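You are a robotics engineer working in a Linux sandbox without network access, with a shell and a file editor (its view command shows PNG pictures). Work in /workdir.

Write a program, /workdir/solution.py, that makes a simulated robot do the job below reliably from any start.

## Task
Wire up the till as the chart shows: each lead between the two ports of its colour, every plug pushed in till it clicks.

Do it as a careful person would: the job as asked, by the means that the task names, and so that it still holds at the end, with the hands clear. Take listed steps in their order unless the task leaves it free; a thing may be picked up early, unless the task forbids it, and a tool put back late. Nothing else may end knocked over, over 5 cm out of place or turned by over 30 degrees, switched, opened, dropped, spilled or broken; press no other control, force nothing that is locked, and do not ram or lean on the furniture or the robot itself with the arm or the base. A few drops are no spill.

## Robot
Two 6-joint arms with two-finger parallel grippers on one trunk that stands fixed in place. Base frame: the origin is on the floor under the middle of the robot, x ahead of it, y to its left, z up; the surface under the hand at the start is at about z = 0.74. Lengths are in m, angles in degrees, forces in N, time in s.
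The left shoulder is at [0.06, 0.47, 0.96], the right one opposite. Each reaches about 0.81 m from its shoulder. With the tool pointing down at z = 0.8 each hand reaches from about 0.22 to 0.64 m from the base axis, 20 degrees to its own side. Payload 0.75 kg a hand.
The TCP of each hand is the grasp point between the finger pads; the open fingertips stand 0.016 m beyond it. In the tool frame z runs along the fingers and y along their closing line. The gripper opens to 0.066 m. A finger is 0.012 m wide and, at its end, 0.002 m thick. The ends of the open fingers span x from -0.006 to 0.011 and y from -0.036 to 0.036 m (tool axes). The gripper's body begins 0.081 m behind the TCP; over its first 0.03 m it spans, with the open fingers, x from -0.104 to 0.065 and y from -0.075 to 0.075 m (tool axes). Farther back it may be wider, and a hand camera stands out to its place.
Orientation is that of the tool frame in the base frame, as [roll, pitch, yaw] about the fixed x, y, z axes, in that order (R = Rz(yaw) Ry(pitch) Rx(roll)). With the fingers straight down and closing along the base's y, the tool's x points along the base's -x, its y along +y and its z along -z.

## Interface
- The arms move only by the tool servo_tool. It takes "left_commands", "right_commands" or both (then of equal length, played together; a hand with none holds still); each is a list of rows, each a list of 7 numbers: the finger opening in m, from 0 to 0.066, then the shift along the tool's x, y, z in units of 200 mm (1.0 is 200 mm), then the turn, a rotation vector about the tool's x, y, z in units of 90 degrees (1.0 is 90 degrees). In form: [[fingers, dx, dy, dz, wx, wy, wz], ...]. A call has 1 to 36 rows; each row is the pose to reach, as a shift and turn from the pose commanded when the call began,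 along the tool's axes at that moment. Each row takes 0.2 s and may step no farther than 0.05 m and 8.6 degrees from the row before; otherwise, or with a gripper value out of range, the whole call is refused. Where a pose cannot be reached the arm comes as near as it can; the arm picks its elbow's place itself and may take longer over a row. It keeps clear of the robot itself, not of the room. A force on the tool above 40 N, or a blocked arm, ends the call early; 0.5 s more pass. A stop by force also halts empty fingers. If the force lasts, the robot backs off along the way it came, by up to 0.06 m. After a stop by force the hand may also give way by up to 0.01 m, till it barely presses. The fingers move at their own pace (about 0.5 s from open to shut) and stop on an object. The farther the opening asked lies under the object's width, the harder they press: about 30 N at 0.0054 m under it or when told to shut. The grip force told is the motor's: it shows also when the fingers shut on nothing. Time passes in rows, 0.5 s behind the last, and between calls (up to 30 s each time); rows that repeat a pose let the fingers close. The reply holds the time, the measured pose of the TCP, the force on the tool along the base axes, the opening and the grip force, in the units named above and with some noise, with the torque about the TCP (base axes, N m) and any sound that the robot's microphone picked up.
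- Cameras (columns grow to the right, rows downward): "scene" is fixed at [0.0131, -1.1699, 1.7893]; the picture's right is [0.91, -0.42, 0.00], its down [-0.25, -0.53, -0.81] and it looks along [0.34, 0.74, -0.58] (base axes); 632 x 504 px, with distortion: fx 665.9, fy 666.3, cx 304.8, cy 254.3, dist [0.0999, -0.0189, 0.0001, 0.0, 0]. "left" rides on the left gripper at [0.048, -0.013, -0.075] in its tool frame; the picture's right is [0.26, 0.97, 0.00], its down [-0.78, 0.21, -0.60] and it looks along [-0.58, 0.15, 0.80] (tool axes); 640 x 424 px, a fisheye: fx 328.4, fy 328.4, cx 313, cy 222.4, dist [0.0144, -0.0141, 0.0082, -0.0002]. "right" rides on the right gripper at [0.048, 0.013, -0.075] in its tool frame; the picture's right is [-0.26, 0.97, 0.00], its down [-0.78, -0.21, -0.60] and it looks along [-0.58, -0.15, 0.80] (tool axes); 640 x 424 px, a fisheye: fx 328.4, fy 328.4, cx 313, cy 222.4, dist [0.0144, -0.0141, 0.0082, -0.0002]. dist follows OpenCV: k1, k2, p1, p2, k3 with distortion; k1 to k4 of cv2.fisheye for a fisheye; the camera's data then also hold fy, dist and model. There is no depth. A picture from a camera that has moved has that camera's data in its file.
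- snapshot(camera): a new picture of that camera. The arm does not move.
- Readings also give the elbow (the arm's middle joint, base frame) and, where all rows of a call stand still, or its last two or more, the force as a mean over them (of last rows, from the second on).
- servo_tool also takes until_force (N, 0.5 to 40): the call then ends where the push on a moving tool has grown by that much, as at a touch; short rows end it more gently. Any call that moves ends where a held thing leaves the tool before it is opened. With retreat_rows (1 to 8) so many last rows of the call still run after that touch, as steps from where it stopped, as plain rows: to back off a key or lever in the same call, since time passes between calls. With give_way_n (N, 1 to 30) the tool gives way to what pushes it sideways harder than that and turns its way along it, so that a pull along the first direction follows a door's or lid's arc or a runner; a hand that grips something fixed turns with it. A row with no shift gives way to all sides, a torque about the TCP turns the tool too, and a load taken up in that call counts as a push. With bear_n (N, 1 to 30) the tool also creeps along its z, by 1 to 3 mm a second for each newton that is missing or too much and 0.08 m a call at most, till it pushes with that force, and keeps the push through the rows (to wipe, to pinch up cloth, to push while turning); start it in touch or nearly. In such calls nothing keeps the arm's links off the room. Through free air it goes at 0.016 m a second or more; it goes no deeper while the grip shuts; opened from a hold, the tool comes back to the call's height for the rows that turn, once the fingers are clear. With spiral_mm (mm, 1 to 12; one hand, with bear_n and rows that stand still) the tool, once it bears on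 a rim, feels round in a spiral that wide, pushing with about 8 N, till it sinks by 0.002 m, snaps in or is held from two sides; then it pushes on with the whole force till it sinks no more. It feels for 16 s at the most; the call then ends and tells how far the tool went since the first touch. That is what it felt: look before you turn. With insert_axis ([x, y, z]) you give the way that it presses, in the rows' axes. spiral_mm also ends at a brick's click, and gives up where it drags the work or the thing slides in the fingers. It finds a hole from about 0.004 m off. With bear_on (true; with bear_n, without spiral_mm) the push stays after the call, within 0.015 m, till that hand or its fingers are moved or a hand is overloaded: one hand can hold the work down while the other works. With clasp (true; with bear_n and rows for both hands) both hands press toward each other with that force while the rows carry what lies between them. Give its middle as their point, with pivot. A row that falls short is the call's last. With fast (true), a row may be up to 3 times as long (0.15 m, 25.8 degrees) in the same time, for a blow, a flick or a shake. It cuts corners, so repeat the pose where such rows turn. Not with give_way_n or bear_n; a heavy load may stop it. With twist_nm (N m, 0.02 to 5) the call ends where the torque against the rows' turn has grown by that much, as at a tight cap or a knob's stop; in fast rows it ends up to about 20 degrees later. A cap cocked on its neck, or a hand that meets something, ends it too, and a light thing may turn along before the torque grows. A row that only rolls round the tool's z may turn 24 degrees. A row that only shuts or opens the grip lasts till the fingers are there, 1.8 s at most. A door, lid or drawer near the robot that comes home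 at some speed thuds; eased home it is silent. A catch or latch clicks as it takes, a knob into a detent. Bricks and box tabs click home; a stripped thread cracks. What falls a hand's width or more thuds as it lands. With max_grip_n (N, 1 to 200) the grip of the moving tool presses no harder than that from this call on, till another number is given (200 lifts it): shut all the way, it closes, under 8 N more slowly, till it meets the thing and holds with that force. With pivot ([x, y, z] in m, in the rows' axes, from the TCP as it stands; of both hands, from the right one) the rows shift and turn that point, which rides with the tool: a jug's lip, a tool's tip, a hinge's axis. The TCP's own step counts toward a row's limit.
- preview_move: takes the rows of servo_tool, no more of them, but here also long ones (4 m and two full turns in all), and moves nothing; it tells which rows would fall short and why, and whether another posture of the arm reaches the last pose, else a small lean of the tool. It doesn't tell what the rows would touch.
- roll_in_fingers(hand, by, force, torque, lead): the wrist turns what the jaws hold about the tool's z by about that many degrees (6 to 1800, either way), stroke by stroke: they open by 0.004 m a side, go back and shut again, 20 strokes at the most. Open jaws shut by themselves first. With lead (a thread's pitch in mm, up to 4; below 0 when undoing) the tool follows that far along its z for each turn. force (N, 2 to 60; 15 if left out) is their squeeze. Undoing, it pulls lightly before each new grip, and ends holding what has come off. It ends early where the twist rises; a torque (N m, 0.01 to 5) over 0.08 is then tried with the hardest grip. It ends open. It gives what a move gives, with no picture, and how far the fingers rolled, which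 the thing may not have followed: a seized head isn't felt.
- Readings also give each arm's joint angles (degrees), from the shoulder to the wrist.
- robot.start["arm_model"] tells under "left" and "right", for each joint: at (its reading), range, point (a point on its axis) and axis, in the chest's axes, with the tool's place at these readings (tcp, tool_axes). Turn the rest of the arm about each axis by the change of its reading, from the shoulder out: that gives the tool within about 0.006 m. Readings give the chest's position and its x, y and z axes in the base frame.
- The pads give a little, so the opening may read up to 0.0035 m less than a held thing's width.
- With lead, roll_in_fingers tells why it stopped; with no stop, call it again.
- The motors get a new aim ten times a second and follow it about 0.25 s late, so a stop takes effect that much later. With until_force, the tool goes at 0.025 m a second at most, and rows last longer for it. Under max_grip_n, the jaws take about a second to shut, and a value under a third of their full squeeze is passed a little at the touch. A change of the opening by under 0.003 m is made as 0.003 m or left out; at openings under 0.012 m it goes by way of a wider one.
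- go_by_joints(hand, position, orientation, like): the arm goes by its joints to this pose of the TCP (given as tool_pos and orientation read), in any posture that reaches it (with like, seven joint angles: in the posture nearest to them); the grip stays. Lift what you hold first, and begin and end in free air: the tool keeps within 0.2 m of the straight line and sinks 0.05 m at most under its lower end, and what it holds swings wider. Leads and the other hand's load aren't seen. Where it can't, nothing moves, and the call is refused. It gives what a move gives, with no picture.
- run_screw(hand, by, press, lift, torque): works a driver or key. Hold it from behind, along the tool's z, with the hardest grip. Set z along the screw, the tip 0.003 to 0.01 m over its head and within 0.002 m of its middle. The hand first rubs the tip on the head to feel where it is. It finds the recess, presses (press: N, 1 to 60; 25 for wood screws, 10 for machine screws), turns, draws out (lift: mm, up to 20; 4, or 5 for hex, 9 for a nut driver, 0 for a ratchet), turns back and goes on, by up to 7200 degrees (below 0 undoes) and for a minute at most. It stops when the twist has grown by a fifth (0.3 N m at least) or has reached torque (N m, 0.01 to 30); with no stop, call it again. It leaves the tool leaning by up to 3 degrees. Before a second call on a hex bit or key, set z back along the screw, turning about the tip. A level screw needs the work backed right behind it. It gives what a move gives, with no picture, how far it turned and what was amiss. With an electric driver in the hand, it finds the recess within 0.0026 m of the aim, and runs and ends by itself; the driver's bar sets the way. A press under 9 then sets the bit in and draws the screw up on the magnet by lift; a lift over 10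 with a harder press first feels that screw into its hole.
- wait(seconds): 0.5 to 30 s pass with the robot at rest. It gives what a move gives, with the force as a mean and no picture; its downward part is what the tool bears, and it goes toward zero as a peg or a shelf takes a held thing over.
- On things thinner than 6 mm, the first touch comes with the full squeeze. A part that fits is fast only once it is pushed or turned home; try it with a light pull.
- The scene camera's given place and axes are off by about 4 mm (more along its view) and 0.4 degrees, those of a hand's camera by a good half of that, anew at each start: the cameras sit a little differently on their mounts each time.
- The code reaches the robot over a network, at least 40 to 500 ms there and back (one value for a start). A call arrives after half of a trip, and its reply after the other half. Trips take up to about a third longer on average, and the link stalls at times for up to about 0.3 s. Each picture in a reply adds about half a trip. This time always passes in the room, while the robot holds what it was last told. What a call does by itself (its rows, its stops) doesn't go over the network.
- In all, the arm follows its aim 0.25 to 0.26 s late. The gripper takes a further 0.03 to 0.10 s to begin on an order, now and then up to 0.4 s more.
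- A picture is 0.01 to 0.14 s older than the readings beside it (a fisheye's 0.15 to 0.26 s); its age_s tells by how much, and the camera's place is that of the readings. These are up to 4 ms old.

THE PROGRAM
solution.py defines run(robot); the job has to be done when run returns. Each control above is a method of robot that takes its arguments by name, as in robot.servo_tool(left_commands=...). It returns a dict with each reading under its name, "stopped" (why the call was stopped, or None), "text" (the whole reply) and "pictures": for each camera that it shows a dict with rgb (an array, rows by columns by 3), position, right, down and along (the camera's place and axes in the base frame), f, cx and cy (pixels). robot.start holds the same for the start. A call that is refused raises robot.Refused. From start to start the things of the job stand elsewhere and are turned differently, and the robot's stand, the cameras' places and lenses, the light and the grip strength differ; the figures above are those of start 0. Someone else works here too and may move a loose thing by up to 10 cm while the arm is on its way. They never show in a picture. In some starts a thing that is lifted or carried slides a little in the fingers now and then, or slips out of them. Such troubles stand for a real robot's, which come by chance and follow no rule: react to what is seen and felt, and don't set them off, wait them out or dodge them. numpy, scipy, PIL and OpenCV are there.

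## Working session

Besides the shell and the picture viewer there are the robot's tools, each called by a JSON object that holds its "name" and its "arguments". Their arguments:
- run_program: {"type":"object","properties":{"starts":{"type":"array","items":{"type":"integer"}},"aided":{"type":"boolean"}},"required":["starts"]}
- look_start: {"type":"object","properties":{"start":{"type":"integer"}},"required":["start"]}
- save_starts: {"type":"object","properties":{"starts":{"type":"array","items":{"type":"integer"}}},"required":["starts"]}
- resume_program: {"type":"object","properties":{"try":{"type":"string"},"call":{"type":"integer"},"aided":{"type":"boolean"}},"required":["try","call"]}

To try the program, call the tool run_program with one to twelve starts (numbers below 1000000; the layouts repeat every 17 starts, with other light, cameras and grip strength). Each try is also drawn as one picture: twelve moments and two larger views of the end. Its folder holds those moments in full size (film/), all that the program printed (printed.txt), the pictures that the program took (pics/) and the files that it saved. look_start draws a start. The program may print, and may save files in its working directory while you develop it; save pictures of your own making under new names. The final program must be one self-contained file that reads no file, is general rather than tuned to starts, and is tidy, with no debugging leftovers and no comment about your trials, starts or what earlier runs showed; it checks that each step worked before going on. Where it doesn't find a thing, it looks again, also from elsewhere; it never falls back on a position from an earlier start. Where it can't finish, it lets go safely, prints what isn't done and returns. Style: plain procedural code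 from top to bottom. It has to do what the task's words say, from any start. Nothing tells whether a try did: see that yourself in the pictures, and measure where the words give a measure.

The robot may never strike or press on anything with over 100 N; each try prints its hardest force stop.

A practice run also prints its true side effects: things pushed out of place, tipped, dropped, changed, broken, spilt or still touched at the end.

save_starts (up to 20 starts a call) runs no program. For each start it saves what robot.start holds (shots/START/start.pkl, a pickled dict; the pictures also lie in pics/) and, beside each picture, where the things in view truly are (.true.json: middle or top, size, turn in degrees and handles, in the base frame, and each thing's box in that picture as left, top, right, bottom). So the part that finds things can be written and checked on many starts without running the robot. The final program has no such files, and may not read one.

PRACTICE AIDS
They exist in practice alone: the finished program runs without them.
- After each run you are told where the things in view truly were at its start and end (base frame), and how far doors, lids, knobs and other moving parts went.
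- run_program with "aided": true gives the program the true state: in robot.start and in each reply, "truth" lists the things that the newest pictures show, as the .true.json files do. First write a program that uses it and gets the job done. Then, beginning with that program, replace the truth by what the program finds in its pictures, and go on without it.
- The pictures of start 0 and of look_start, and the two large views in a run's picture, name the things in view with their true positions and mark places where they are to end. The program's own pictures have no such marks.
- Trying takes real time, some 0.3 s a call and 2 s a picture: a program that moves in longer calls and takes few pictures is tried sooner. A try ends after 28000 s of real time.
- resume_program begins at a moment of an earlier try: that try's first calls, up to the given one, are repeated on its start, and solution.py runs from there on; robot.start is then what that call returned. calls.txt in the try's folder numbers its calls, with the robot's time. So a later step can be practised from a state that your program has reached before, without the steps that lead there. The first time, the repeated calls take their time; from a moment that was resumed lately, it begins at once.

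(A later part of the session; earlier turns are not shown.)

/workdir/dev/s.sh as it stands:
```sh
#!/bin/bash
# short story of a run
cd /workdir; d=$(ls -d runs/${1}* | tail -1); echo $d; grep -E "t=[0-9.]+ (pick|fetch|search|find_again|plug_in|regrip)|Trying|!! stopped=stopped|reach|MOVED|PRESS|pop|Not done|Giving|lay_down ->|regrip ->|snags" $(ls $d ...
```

{"name": "run_program", "arguments": {"starts": [70,52,54,64,65,66]}}

```text
start 70: the program ran to its end; ended at 1565 s after 631 calls; force stops 1, the hardest at 43 N; side effects: none; picture: runs/086_start70/film.png
truly, at the start (base frame, m): yellow lead middle [0.303, 0.096, 0.743]; yellow plug middle [0.338, -0.047, 0.746], turned -157.0 degrees; yellow plug middle [0.382, -0.028, 0.746], turned -157.0 degrees; red lead middle [0.325, 0.211, 0.744]; red plug middle [0.223, 0.107, 0.747], turned 145.0 degrees; red plug middle [0.263, 0.079, 0.748], turned 142.0 degrees; blue lead middle [0.324, -0.272, 0.745]; blue plug middle [0.211, -0.171, 0.747], turned 42.0 degrees; blue plug middle [0.248, -0.16, 0.749], turned 156.0 degrees; green lead middle [0.28, -0.256, 0.743]; green plug middle [0.346, -0.127, 0.746], turned -37.0 degrees; green plug middle [0.393, -0.163, 0.746], turned -39.0 degrees; till computer middle [0.54, -0.14, 0.868], turned -90.0 degrees; receipt printer middle [0.512, 0.083, 0.807], turned -95.0 degrees; counter scale middle [0.503, -0.384, 0.788], turned -92.0 degrees; cash drawer middle [0.544, 0.341, 0.785], turned -79.0 degrees
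truly, at the end (base frame, m): yellow lead middle [0.345, 0.097, 0.771]; yellow plug middle [0.413, 0.141, 0.785], turned -94.0 degrees; yellow plug middle [0.408, 0.226, 0.785], turned -76.0 degrees; red lead middle [0.343, 0.015, 0.769]; red plug middle [0.407, 0.091, 0.785], turned -95.0 degrees; red plug middle [0.426, -0.136, 0.785], turned -33.0 degrees; blue lead middle [0.289, -0.035, 0.772]; blue plug middle [0.404, 0.04, 0.785], turned -92.0 degrees; blue plug middle [0.427, -0.067, 0.786], turned -90.0 degrees; green lead middle [0.27, -0.25, 0.759]; green plug middle [0.424, -0.207, 0.784], turned -89.0 degrees; green plug middle [0.389, -0.325, 0.784], turned -93.0 degrees; counter scale middle [0.503, -0.384, 0.788], turned -92.0 degrees; cash drawer middle [0.544, 0.341, 0.785], turned -79.0 degrees
[1, 1, 1, 1, 1, 1, 1, 1] retries 5 presses 8 False

start 52: the program ran to its end; ended at 954 s after 363 calls; force stops 0; side effects: none; picture: runs/086_start52/film.png
truly, at the start (base frame, m): yellow lead middle [0.332, 0.072, 0.743]; yellow plug middle [0.35, -0.076, 0.746], turned -160.0 degrees; yellow plug middle [0.394, -0.057, 0.746], turned -171.0 degrees; red lead middle [0.314, 0.183, 0.745]; red plug middle [0.271, 0.036, 0.747], turned 168.0 degrees; red plug middle [0.322, 0.048, 0.746], turned 171.0 degrees; blue lead middle [0.246, -0.268, 0.743]; blue plug middle [0.233, -0.124, 0.746], turned -5.0 degrees; blue plug middle [0.281, -0.128, 0.746], turned -5.0 degrees; green lead middle [0.406, -0.349, 0.743]; green plug middle [0.412, -0.204, 0.746], turned -12.0 degrees; green plug middle [0.459, -0.214, 0.746], turned -12.0 degrees; receipt printer middle [0.58, -0.01, 0.807], turned -90.0 degrees; cash drawer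 middle [0.594, 0.224, 0.785], turned -85.0 degrees; till computer middle [0.602, -0.231, 0.868], turned -88.0 degrees
truly, at the end (base frame, m): yellow lead middle [0.331, 0.041, 0.761]; yellow plug middle [0.476, 0.04, 0.785], turned -90.0 degrees; yellow plug middle [0.445, 0.126, 0.785], turned -83.0 degrees; red lead middle [0.353, -0.105, 0.762]; red plug middle [0.487, -0.235, 0.785], turned -87.0 degrees; red plug middle [0.474, -0.01, 0.784], turned -90.0 degrees; blue lead middle [0.34, -0.117, 0.758]; blue plug middle [0.474, -0.061, 0.784], turned -89.0 degrees; blue plug middle [0.483, -0.165, 0.784], turned -89.0 degrees; green lead middle [0.343, -0.357, 0.759]; green plug middle [0.489, -0.306, 0.784], turned -86.0 degrees; green plug middle [0.474, -0.429, 0.784], turned -93.0 degrees; counter scale middle [0.59, -0.486, 0.788], turned -91.0 degrees
[1, 1, 1, 1, 1, 1, 1, 1] retries 3 presses 8 False

start 54: the program ran to its end; ended at 962 s after 387 calls; force stops 0; side effects: none; picture: runs/086_start54/film.png
truly, at the start (base frame, m): yellow lead middle [0.423, 0.2, 0.743]; yellow plug middle [0.371, 0.068, 0.746], turned 158.0 degrees; yellow plug middle [0.416, 0.05, 0.746], turned 158.0 degrees; red lead middle [0.299, 0.12, 0.743]; red plug middle [0.28, -0.024, 0.746], turned -178.0 degrees; red plug middle [0.328, -0.022, 0.746], turned -178.0 degrees; blue lead middle [0.264, -0.337, 0.743]; blue plug middle [0.281, -0.194, 0.746], turned -16.0 degrees; blue plug middle [0.327, -0.207, 0.746], turned -16.0 degrees; green lead middle [0.377, -0.237, 0.743]; green plug middle [0.304, -0.111, 0.746], turned 18.0 degrees; green plug middle [0.35, -0.096, 0.746], turned 18.0 degrees; receipt printer middle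 [0.562, 0.084, 0.807], turned -90.0 degrees; cash drawer middle [0.6, 0.324, 0.785], turned -88.0 degrees; till computer middle [0.599, -0.146, 0.868], turned -88.0 degrees
truly, at the end (base frame, m): yellow lead middle [0.315, 0.158, 0.76]; yellow plug middle [0.459, 0.137, 0.785], turned -92.0 degrees; yellow plug middle [0.446, 0.232, 0.785], turned -86.0 degrees; red lead middle [0.342, -0.041, 0.759]; red plug middle [0.483, -0.149, 0.785], turned -89.0 degrees; red plug middle [0.456, 0.086, 0.784], turned -89.0 degrees; blue lead middle [0.331, -0.042, 0.759]; blue plug middle [0.456, 0.036, 0.784], turned -90.0 degrees; blue plug middle [0.48, -0.08, 0.785], turned -86.0 degrees; green lead middle [0.388, -0.33, 0.759]; green plug middle [0.484, -0.221, 0.784], turned -84.0 degrees; green plug middle [0.508, -0.334, 0.785], turned -93.0 degrees; counter scale middle [0.622, -0.393, 0.788], turned -92.0 degrees; cash drawer middle [0.6, 0.324, 0.785], turned -88.0 degrees
[1, 1, 1, 1, 1, 1, 1, 1] retries 2 presses 9 False

start 64: the program ran to its end; ended at 1068 s after 427 calls; force stops 0; side effects: none; picture: runs/086_start64/film.png
truly, at the start (base frame, m): yellow lead middle [0.381, 0.166, 0.745]; yellow plug middle [0.427, 0.032, 0.747], turned -150.0 degrees; yellow plug middle [0.478, 0.049, 0.746], turned -147.0 degrees; red lead middle [0.385, 0.061, 0.743]; red plug middle [0.328, -0.08, 0.746], turned 163.0 degrees; red plug middle [0.384, -0.076, 0.746], turned 167.0 degrees; blue lead middle [0.397, -0.316, 0.743]; blue plug middle [0.312, -0.2, 0.746], turned 20.0 degrees; blue plug middle [0.356, -0.177, 0.746], turned 26.0 degrees; green lead middle [0.358, -0.351, 0.744]; green plug middle [0.428, -0.22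, 0.747], turned -27.0 degrees; green plug middle [0.456, -0.253, 0.747], turned -41.0 degrees; receipt printer middle [0.635, 0.039, 0.807], turned -89.0 degrees; cash drawer middle [0.661, 0.269, 0.785], turned -93.0 degrees; till computer middle [0.631, -0.183, 0.868], turned -89.0 degrees; counter scale middle [0.609, -0.467, 0.788], turned -104.0 degrees
truly, at the end (base frame, m): yellow lead middle [0.414, 0.063, 0.764]; yellow plug middle [0.531, 0.087, 0.785], turned -89.0 degrees; yellow plug middle [0.501, 0.191, 0.785], turned -90.0 degrees; red lead middle [0.425, -0.035, 0.762]; red plug middle [0.531, 0.037, 0.784], turned -87.0 degrees; red plug middle [0.515, -0.184, 0.785], turned -92.0 degrees; blue lead middle [0.406, -0.124, 0.76]; blue plug middle [0.532, -0.013, 0.784], turned -88.0 degrees; blue plug middle [0.514, -0.117, 0.785], turned -85.0 degrees; green lead middle [0.385, -0.273, 0.759]; green plug middle [0.517, -0.254, 0.785], turned -91.0 degrees; green plug middle [0.509, -0.385, 0.784], turned -106.0 degrees; counter scale middle [0.609, -0.467, 0.788], turned -104.0 degrees
[1, 1, 1, 1, 1, 1, 1, 1] retries 3 presses 10 False

start 65: the program ran to its end; ended at 1031 s after 411 calls; force stops 0; side effects: none; picture: runs/086_start65/film.png
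truly, at the start (base frame, m): yellow lead middle [0.348, 0.24, 0.743]; yellow plug middle [0.339, 0.093, 0.746], turned -174.0 degrees; yellow plug middle [0.386, 0.098, 0.746], turned -174.0 degrees; red lead middle [0.221, 0.228, 0.743]; red plug middle [0.188, 0.086, 0.746], turned 176.0 degrees; red plug middle [0.236, 0.083, 0.746], turned 176.0 degrees; blue lead middle [0.29, -0.191, 0.743]; blue plug middle [0.227, -0.061, 0.746], turned 16.0 degrees; blue plug middle [0.273, -0.047, 0.746], turned 16.0 degrees; green lead middle [0.361, -0.183, 0.743]; green plug middle [0.324, -0.043, 0.746], turned 5.0 degrees; green plug middle [0.371, -0.039, 0.746], turned 5.0 degrees; till computer middle [0.547, -0.145, 0.868], turned -91.0 degrees; receipt printer middle [0.525, 0.084, 0.807], turned -90.0 degrees; cash drawer middle [0.622, 0.329, 0.785], turned -83.0 degrees; counter scale middle [0.519, -0.426, 0.788], turned -101.0 degrees
truly, at the end (base frame, m): yellow lead middle [0.315, 0.205, 0.76]; yellow plug middle [0.423, 0.134, 0.785], turned -91.0 degrees; yellow plug middle [0.477, 0.226, 0.785], turned -83.0 degrees; red lead middle [0.34, -0.049, 0.77]; red plug middle [0.423, 0.083, 0.785], turned -88.0 degrees; red plug middle [0.431, -0.144, 0.784], turned -91.0 degrees; blue lead middle [0.29, -0.022, 0.756]; blue plug middle [0.423, 0.034, 0.785], turned -90.0 degrees; blue plug middle [0.432, -0.073, 0.784], turned -92.0 degrees; green lead middle [0.286, -0.269, 0.759]; green plug middle [0.431, -0.214, 0.784], turned -90.0 degrees; green plug middle [0.416, -0.349, 0.784], turned -102.0 degrees; counter scale middle [0.519, -0.426, 0.788], turned -101.0 degrees; cash drawer middle [0.622, 0.329, 0.785], turned -83.0 degrees
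[1, 1, 1, 1, 1, 1, 1, 1] retries 3 presses 10 False

start 66: the program ran to its end; ended at 922 s after 359 calls; force stops 0; side effects: none; picture: runs/086_start66/film.png
truly, at the start (base frame, m): yellow lead middle [0.449, 0.211, 0.743]; yellow plug middle [0.455, 0.065, 0.746], turned -168.0 degrees; yellow plug middle [0.502, 0.074, 0.746], turned -168.0 degrees; red lead middle [0.276, 0.165, 0.743]; red plug middle [0.269, 0.021, 0.746], turned -173.0 degrees; red plug middle [0.317, 0.026, 0.746], turned -173.0 degrees; blue lead middle [0.271, -0.295, 0.743]; blue plug middle [0.27, -0.151, 0.746], turned -9.0 degrees; blue plug middle [0.317, -0.158, 0.746], turned -9.0 degrees; green lead middle [0.397, -0.228, 0.743]; green plug middle [0.448, -0.093, 0.746], turned -30.0 degrees; green plug middle [0.49, -0.117, 0.746], turned -30.0 degrees; receipt printer middle [0.63, 0.04, 0.807], turned -90.0 degrees; till computer middle [0.683, -0.187, 0.868], turned -87.0 degrees
truly, at the end (base frame, m): yellow lead middle [0.385, 0.135, 0.76]; yellow plug middle [0.529, 0.091, 0.785], turned -91.0 degrees; yellow plug middle [0.526, 0.178, 0.785], turned -89.0 degrees; red lead middle [0.419, -0.091, 0.759]; red plug middle [0.566, -0.194, 0.784], turned -88.0 degrees; red plug middle [0.527, 0.04, 0.785], turned -89.0 degrees; blue lead middle [0.408, -0.091, 0.759]; blue plug middle [0.526, -0.009, 0.784], turned -90.0 degrees; blue plug middle [0.562, -0.124, 0.784], turned -87.0 degrees; green lead middle [0.423, -0.319, 0.759]; green plug middle [0.57, -0.265, 0.784], turned -84.0 degrees; green plug middle [0.553, -0.381, 0.784], turned -91.0 degrees; counter scale middle [0.67, -0.435, 0.788], turned -89.0 degrees
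[1, 1, 1, 1, 1, 1, 1, 1] retries 2 presses 9 False
```

```bash
cd /workdir && dev/s.sh 086_start70 0 9999 150; for s in 52 54 64 65 66; do dev/s.sh 086_start$s 0 9999 170 | grep -E "runs/|X |=> False|lay_down|fetch|MOVED|stopped"; done; grep -c "heard=.*thud" runs/08[236]*/trace.txt
```

```text
runs/086_start70
[26] find_snags -> {'blue': [(array([0.3928, -0.3483, 0.742 ]), np.float64(0.20664143995978848))]}
[26] pick blue [204.9 -170.4 746.7] [0. -0.2 131.1] right t35 l10 a-9 s8 -> printer 1.8
[39] plug_in right printer blue room 8
  X the blue port of the printer is not where it was.
[50] lay_down -> ['yellow [331.5 -47.1 747.6] [0.8 -1.4 -70. ]', 'yellow [377.3 -27.4 746.6] [2. -0.3 -66.7]', 'red [258.7 79.1 747.5] [5.6 -2.3 -124.
[50] find_again printer[414.2 39.3 785.3] [0. 0. -5.]
[53] pick red [218.5 108.3 745. ] [-3.9 -0.9 -125.6] left t45 l0 a-4 s14 -> printer 1.6
[66] plug_in left printer red room 26
[86] PRESS printer red left 5.5(0) 7.1(-0) 9.7(-0) [9.7 0.2 -0.4] [2. 3. -1.] 11 => True
[91] pick yellow [378.2 -29.6 745.7] [1.7 2.3 -66.8] left t25 l10 a-4 s14 -> cash drawer 0.7
[101] plug_in left cash drawer yellow room 20
[123] PRESS cash drawer yellow left 8.9(-0) 12.1(-1) 14.9(-1) [14.9 0.7 -1.1] [1. 3. 2.] 7 => True
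[128] pick green [390.7 -165.7 745.4] [-1.2 1. 48.8] right t15 l-10 a-4 s14 -> scale 0.9
[140] regrip [1.2 0.3 16.3] tilt 15.1 side False firm True w 0.0208 at [374.2 -163.3 747. ] [0. 0. 49.] right t15 l0 a-4 s4 -> scale 0.0
[152] regrip -> [-2.2 0.6 13. ] tilt 13.4 side False firm True w 0.0198
[152] plug_in right scale green room 8
[170] PRESS scale green right 3.3(0) 5.0(-0) 7.3(-0) 8.6(-0) [8.6 -0.4 -0.4] [2. -1. -3.] 12 => True
[175] pick yellow [332.1 -49.4 743.1] [-1.7 3. -70.1] left t25 l0 a-4 s14 -> printer 0.0
[186] plug_in left printer yellow room 20
[207] PRESS printer yellow left 5.0(0) 7.5(0) 8.8(-1) 11.1(-1) 13.3(-1) [13.3 1.8 -0.9] [-0. 5. -1.] 8 => True
[212] search green
[219] pick green [315.5 -155.9 744.9] [-0.8 -0.7 33.6] right t15 l0 a-4 s14 -> till 0.4
[231] plug_in right till green room 19
[254] PRESS till green right 3.3(0) 4.9(-0) 5.4(-0) 5.8(-0) 6.8(-0) 7.5(-1) 8.3(-0) 9.0(-1) [9. -0.5 -0.6] [2. -4. -1.] 11 => True
[259] pick red [258.2 77.5 746.9] [7.3 2.4 -127.4] left t15 l0 a-4 s14 -> None 4.0
  X the red plug is not where it was.
[262] pick red [179.6 118.2 746.9] [-3.6 1.8 -162.5] left t45 l0 a-9 s14 -> None 4.9
[282] lay_down -> ['red [358.8 -133.2 747.6] [-9.7 -0.6 -28.2]', 'blue [265.6 -352.7 746.2] [-3.6 2.1 -58.9]']
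[282] pick red [358.8 -133.2 747.6] [-9.7 -0.6 -28.2] right t25 l0 a-4 s14 -> till 0.0
[294] plug_in right till red room 22
[311] PRESS till red right 6.2(0) 10.2(0) [10.2 -0.3 0.2] [-1. -5. -1.] 8 => True
[316] pick blue [265.6 -352.7 746.2] [-3.6 2.1 -58.9] right t35 l-20 a3 s14 -> printer 5.2
[326] plug_in right printer blue room 8
[348] PRESS printer blue right 5.7(-1) 10.5(-1) [10.5 -0.5 -0.6] [5. -3. -1.] 21 => True
[353] search blue
[409] fetch blue
  X the blue lead had to be moved first.
[426] search blue
[434] pick blue SIDE [198.1 37.8 747. ] [98. -1.3 163.7] left t30 l0 a-45 s14 -> None 0.2
 [453] !! stopped=stopped in row 8 (right hand): the force on the tool passed its limit at 43 N (the readings are from after the stop); the commanded 
  X the right arm was held up.
[465] lay_down -> ['blue [349.5 299.3 746.8] [15.1 4.5 -4.5]']
[465] pick blue [349.5 299.3 746.8] [15.1 4.5 -4.5] left t35 l10 a-4 s14 -> till 1.8
 [481] !! stopped=None heard=None ['right hand out of reach, approached as far as the arm can: row 13 (row 13: joint 2, 4 at its end (1 is at the shou
  X the right arm was held up.
[494] lay_down -> ['blue [333.6 194.2 741.1] [-3.6 -3.4 17.5]']
[494] pick blue [333.6 194.2 741.1] [-3.6 -3.4 17.5] left t35 l0 a3 s14 -> till 1.6
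[506] regrip [6.2 0.5 10.9] tilt 34.6 side False firm True w 0.0158 at [346.1 179. 747. ] [0. 0. 21.8] left t35 l0 a-4 s4 -> till 0.0
[520] regrip -> [0.5 0.5 6.8] tilt 26.1 side False firm True w 0.016
[520] regrip [0.5 0.5 6.8] tilt 26.1 side False firm True w 0.016 at [342.4 176.9 752.5] [0. 0. 20.2] left t35 l0 a-4 s4 -> till 0.0
[533] regrip -> [-3.9 1. 8.6] tilt 24.2 side False firm True w 0.0158
[533] regrip [-3.9 1. 8.6] tilt 24.2 side False firm True w 0.0158 at [343. 176.5 752.1] [0. 0. 20.3] left t35 l0 a-4 s4 -> till 0.0
[544] regrip -> [-2.2 0.7 10. ] tilt 27.8 side False firm True w 0.016
[544] regrip [-2.2 0.7 10. ] tilt 27.8 side False firm True w 0.016 at [343.3 175.6 750.6] [0. 0. 21.] left t35 l0 a-4 s4 -> till 0.0
[556] regrip -> [-2.7 0.7 9.6] tilt 27.5 side False firm True w 0.0158
[556] regrip [-2.7 0.7 9.6] tilt 27.5 side False firm True w 0.0158 at [343.8 177.7 751.1] [-0. 0. 20.4] left t35 l0 a-4 s4 -> till 0.0
[567] regrip -> [-3.3 1.3 12. ] tilt 29.4 side False firm True w 0.016
[574] lay_down -> ['blue [328.6 -108.8 747.2] [0.1 0.4 -66.4]']
[574] pick blue [328.6 -108.8 747.2] [0.1 0.4 -66.4] right t25 l0 a-4 s14 -> till 0.0
[587] plug_in right till blue room 26
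[607] PRESS till blue right 5.4(-0) 7.3(-0) 9.8(-1) [9.8 -0.7 -0.9] [4. 0. 1.] 16 => True
runs/086_start52
  X the green plug is not where it was.
  X the blue plug is not where it was.
  X the red plug is not where it was.
runs/086_start54
  X the yellow plug is not where it was.
  X the blue plug is not where it was.
[353] PRESS printer blue right 5.7(-1) 8.5(-1) 12.0(-1) [12. -0.3 -1.1] [2. -9. -0.] 13 => False
runs/086_start64
  X the yellow plug is not where it was.
  X the blue plug is not where it was.
  X the blue port of the printer is not where it was.
[311] lay_down -> ['blue [432.8 -49.5 750. ] [-0.9 2. 37.1]']
[331] lay_down -> ['blue [386.4 -61.9 746.3] [1. -1. 47.1]']
[372] PRESS printer blue right 2.2(-2) 2.3(0) 2.6(-1) 2.7(-1) 2.8(-2) [2.8 -0.3 -2.5] [-4. -13. 1.] 11 => False
[394] PRESS printer blue right 5.1(-0) 7.0(-1) 9.8(-1) 13.1(-1) [13.1 -0.9 -0.5] [-11. -22. -0.] 7 => False
runs/086_start65
  X the fingers did not shut on the red lead alone.
[153] PRESS printer blue right -1.6(-2) -1.3(-3) -0.9(-4) -0.7(-4) -0.3(-3) [-0.3 -0.1 -2.6] [-2. -17. 4.] 6 => False
[172] PRESS printer blue right 2.8(0) 4.5(-0) 5.2(0) 5.6(0) 6.6(-0) [6.6 -0.9 -0.1] [-3. -14. -1.] 6 => False
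  X the green plug is not where it was.
  X the red plug is not where it was.
runs/086_start66
  X the yellow plug is not where it was.
  X the blue plug is not where it was.
[309] MOVED printer blue [545.1 -10.2 786.3] [0. 0. -0.7] -> [551.2 -11.8 784.5] [-0. -0. -0.6]
[324] PRESS printer blue right 1.7(-1) 3.8(-1) 6.0(-1) 8.6(-1) [8.6 0.5 -1.1] [3. -3. 0.] 17 => False
runs/082_start40/trace.txt:0
runs/082_start41/trace.txt:0
runs/082_start42/trace.txt:0
runs/082_start43/trace.txt:0
runs/082_start45/trace.txt:0
runs/082_start46/trace.txt:0
runs/083_start51/trace.txt:2
runs/083_start53/trace.txt:0
runs/083_start55/trace.txt:0
runs/083_start56/trace.txt:0
runs/083_start61/trace.txt:0
runs/083_start67/trace.txt:0
runs/086_start52/trace.txt:0
runs/086_start54/trace.txt:0
runs/086_start64/trace.txt:0
runs/086_start65/trace.txt:0
runs/086_start66/trace.txt:0
runs/086_start70/trace.txt:0
```

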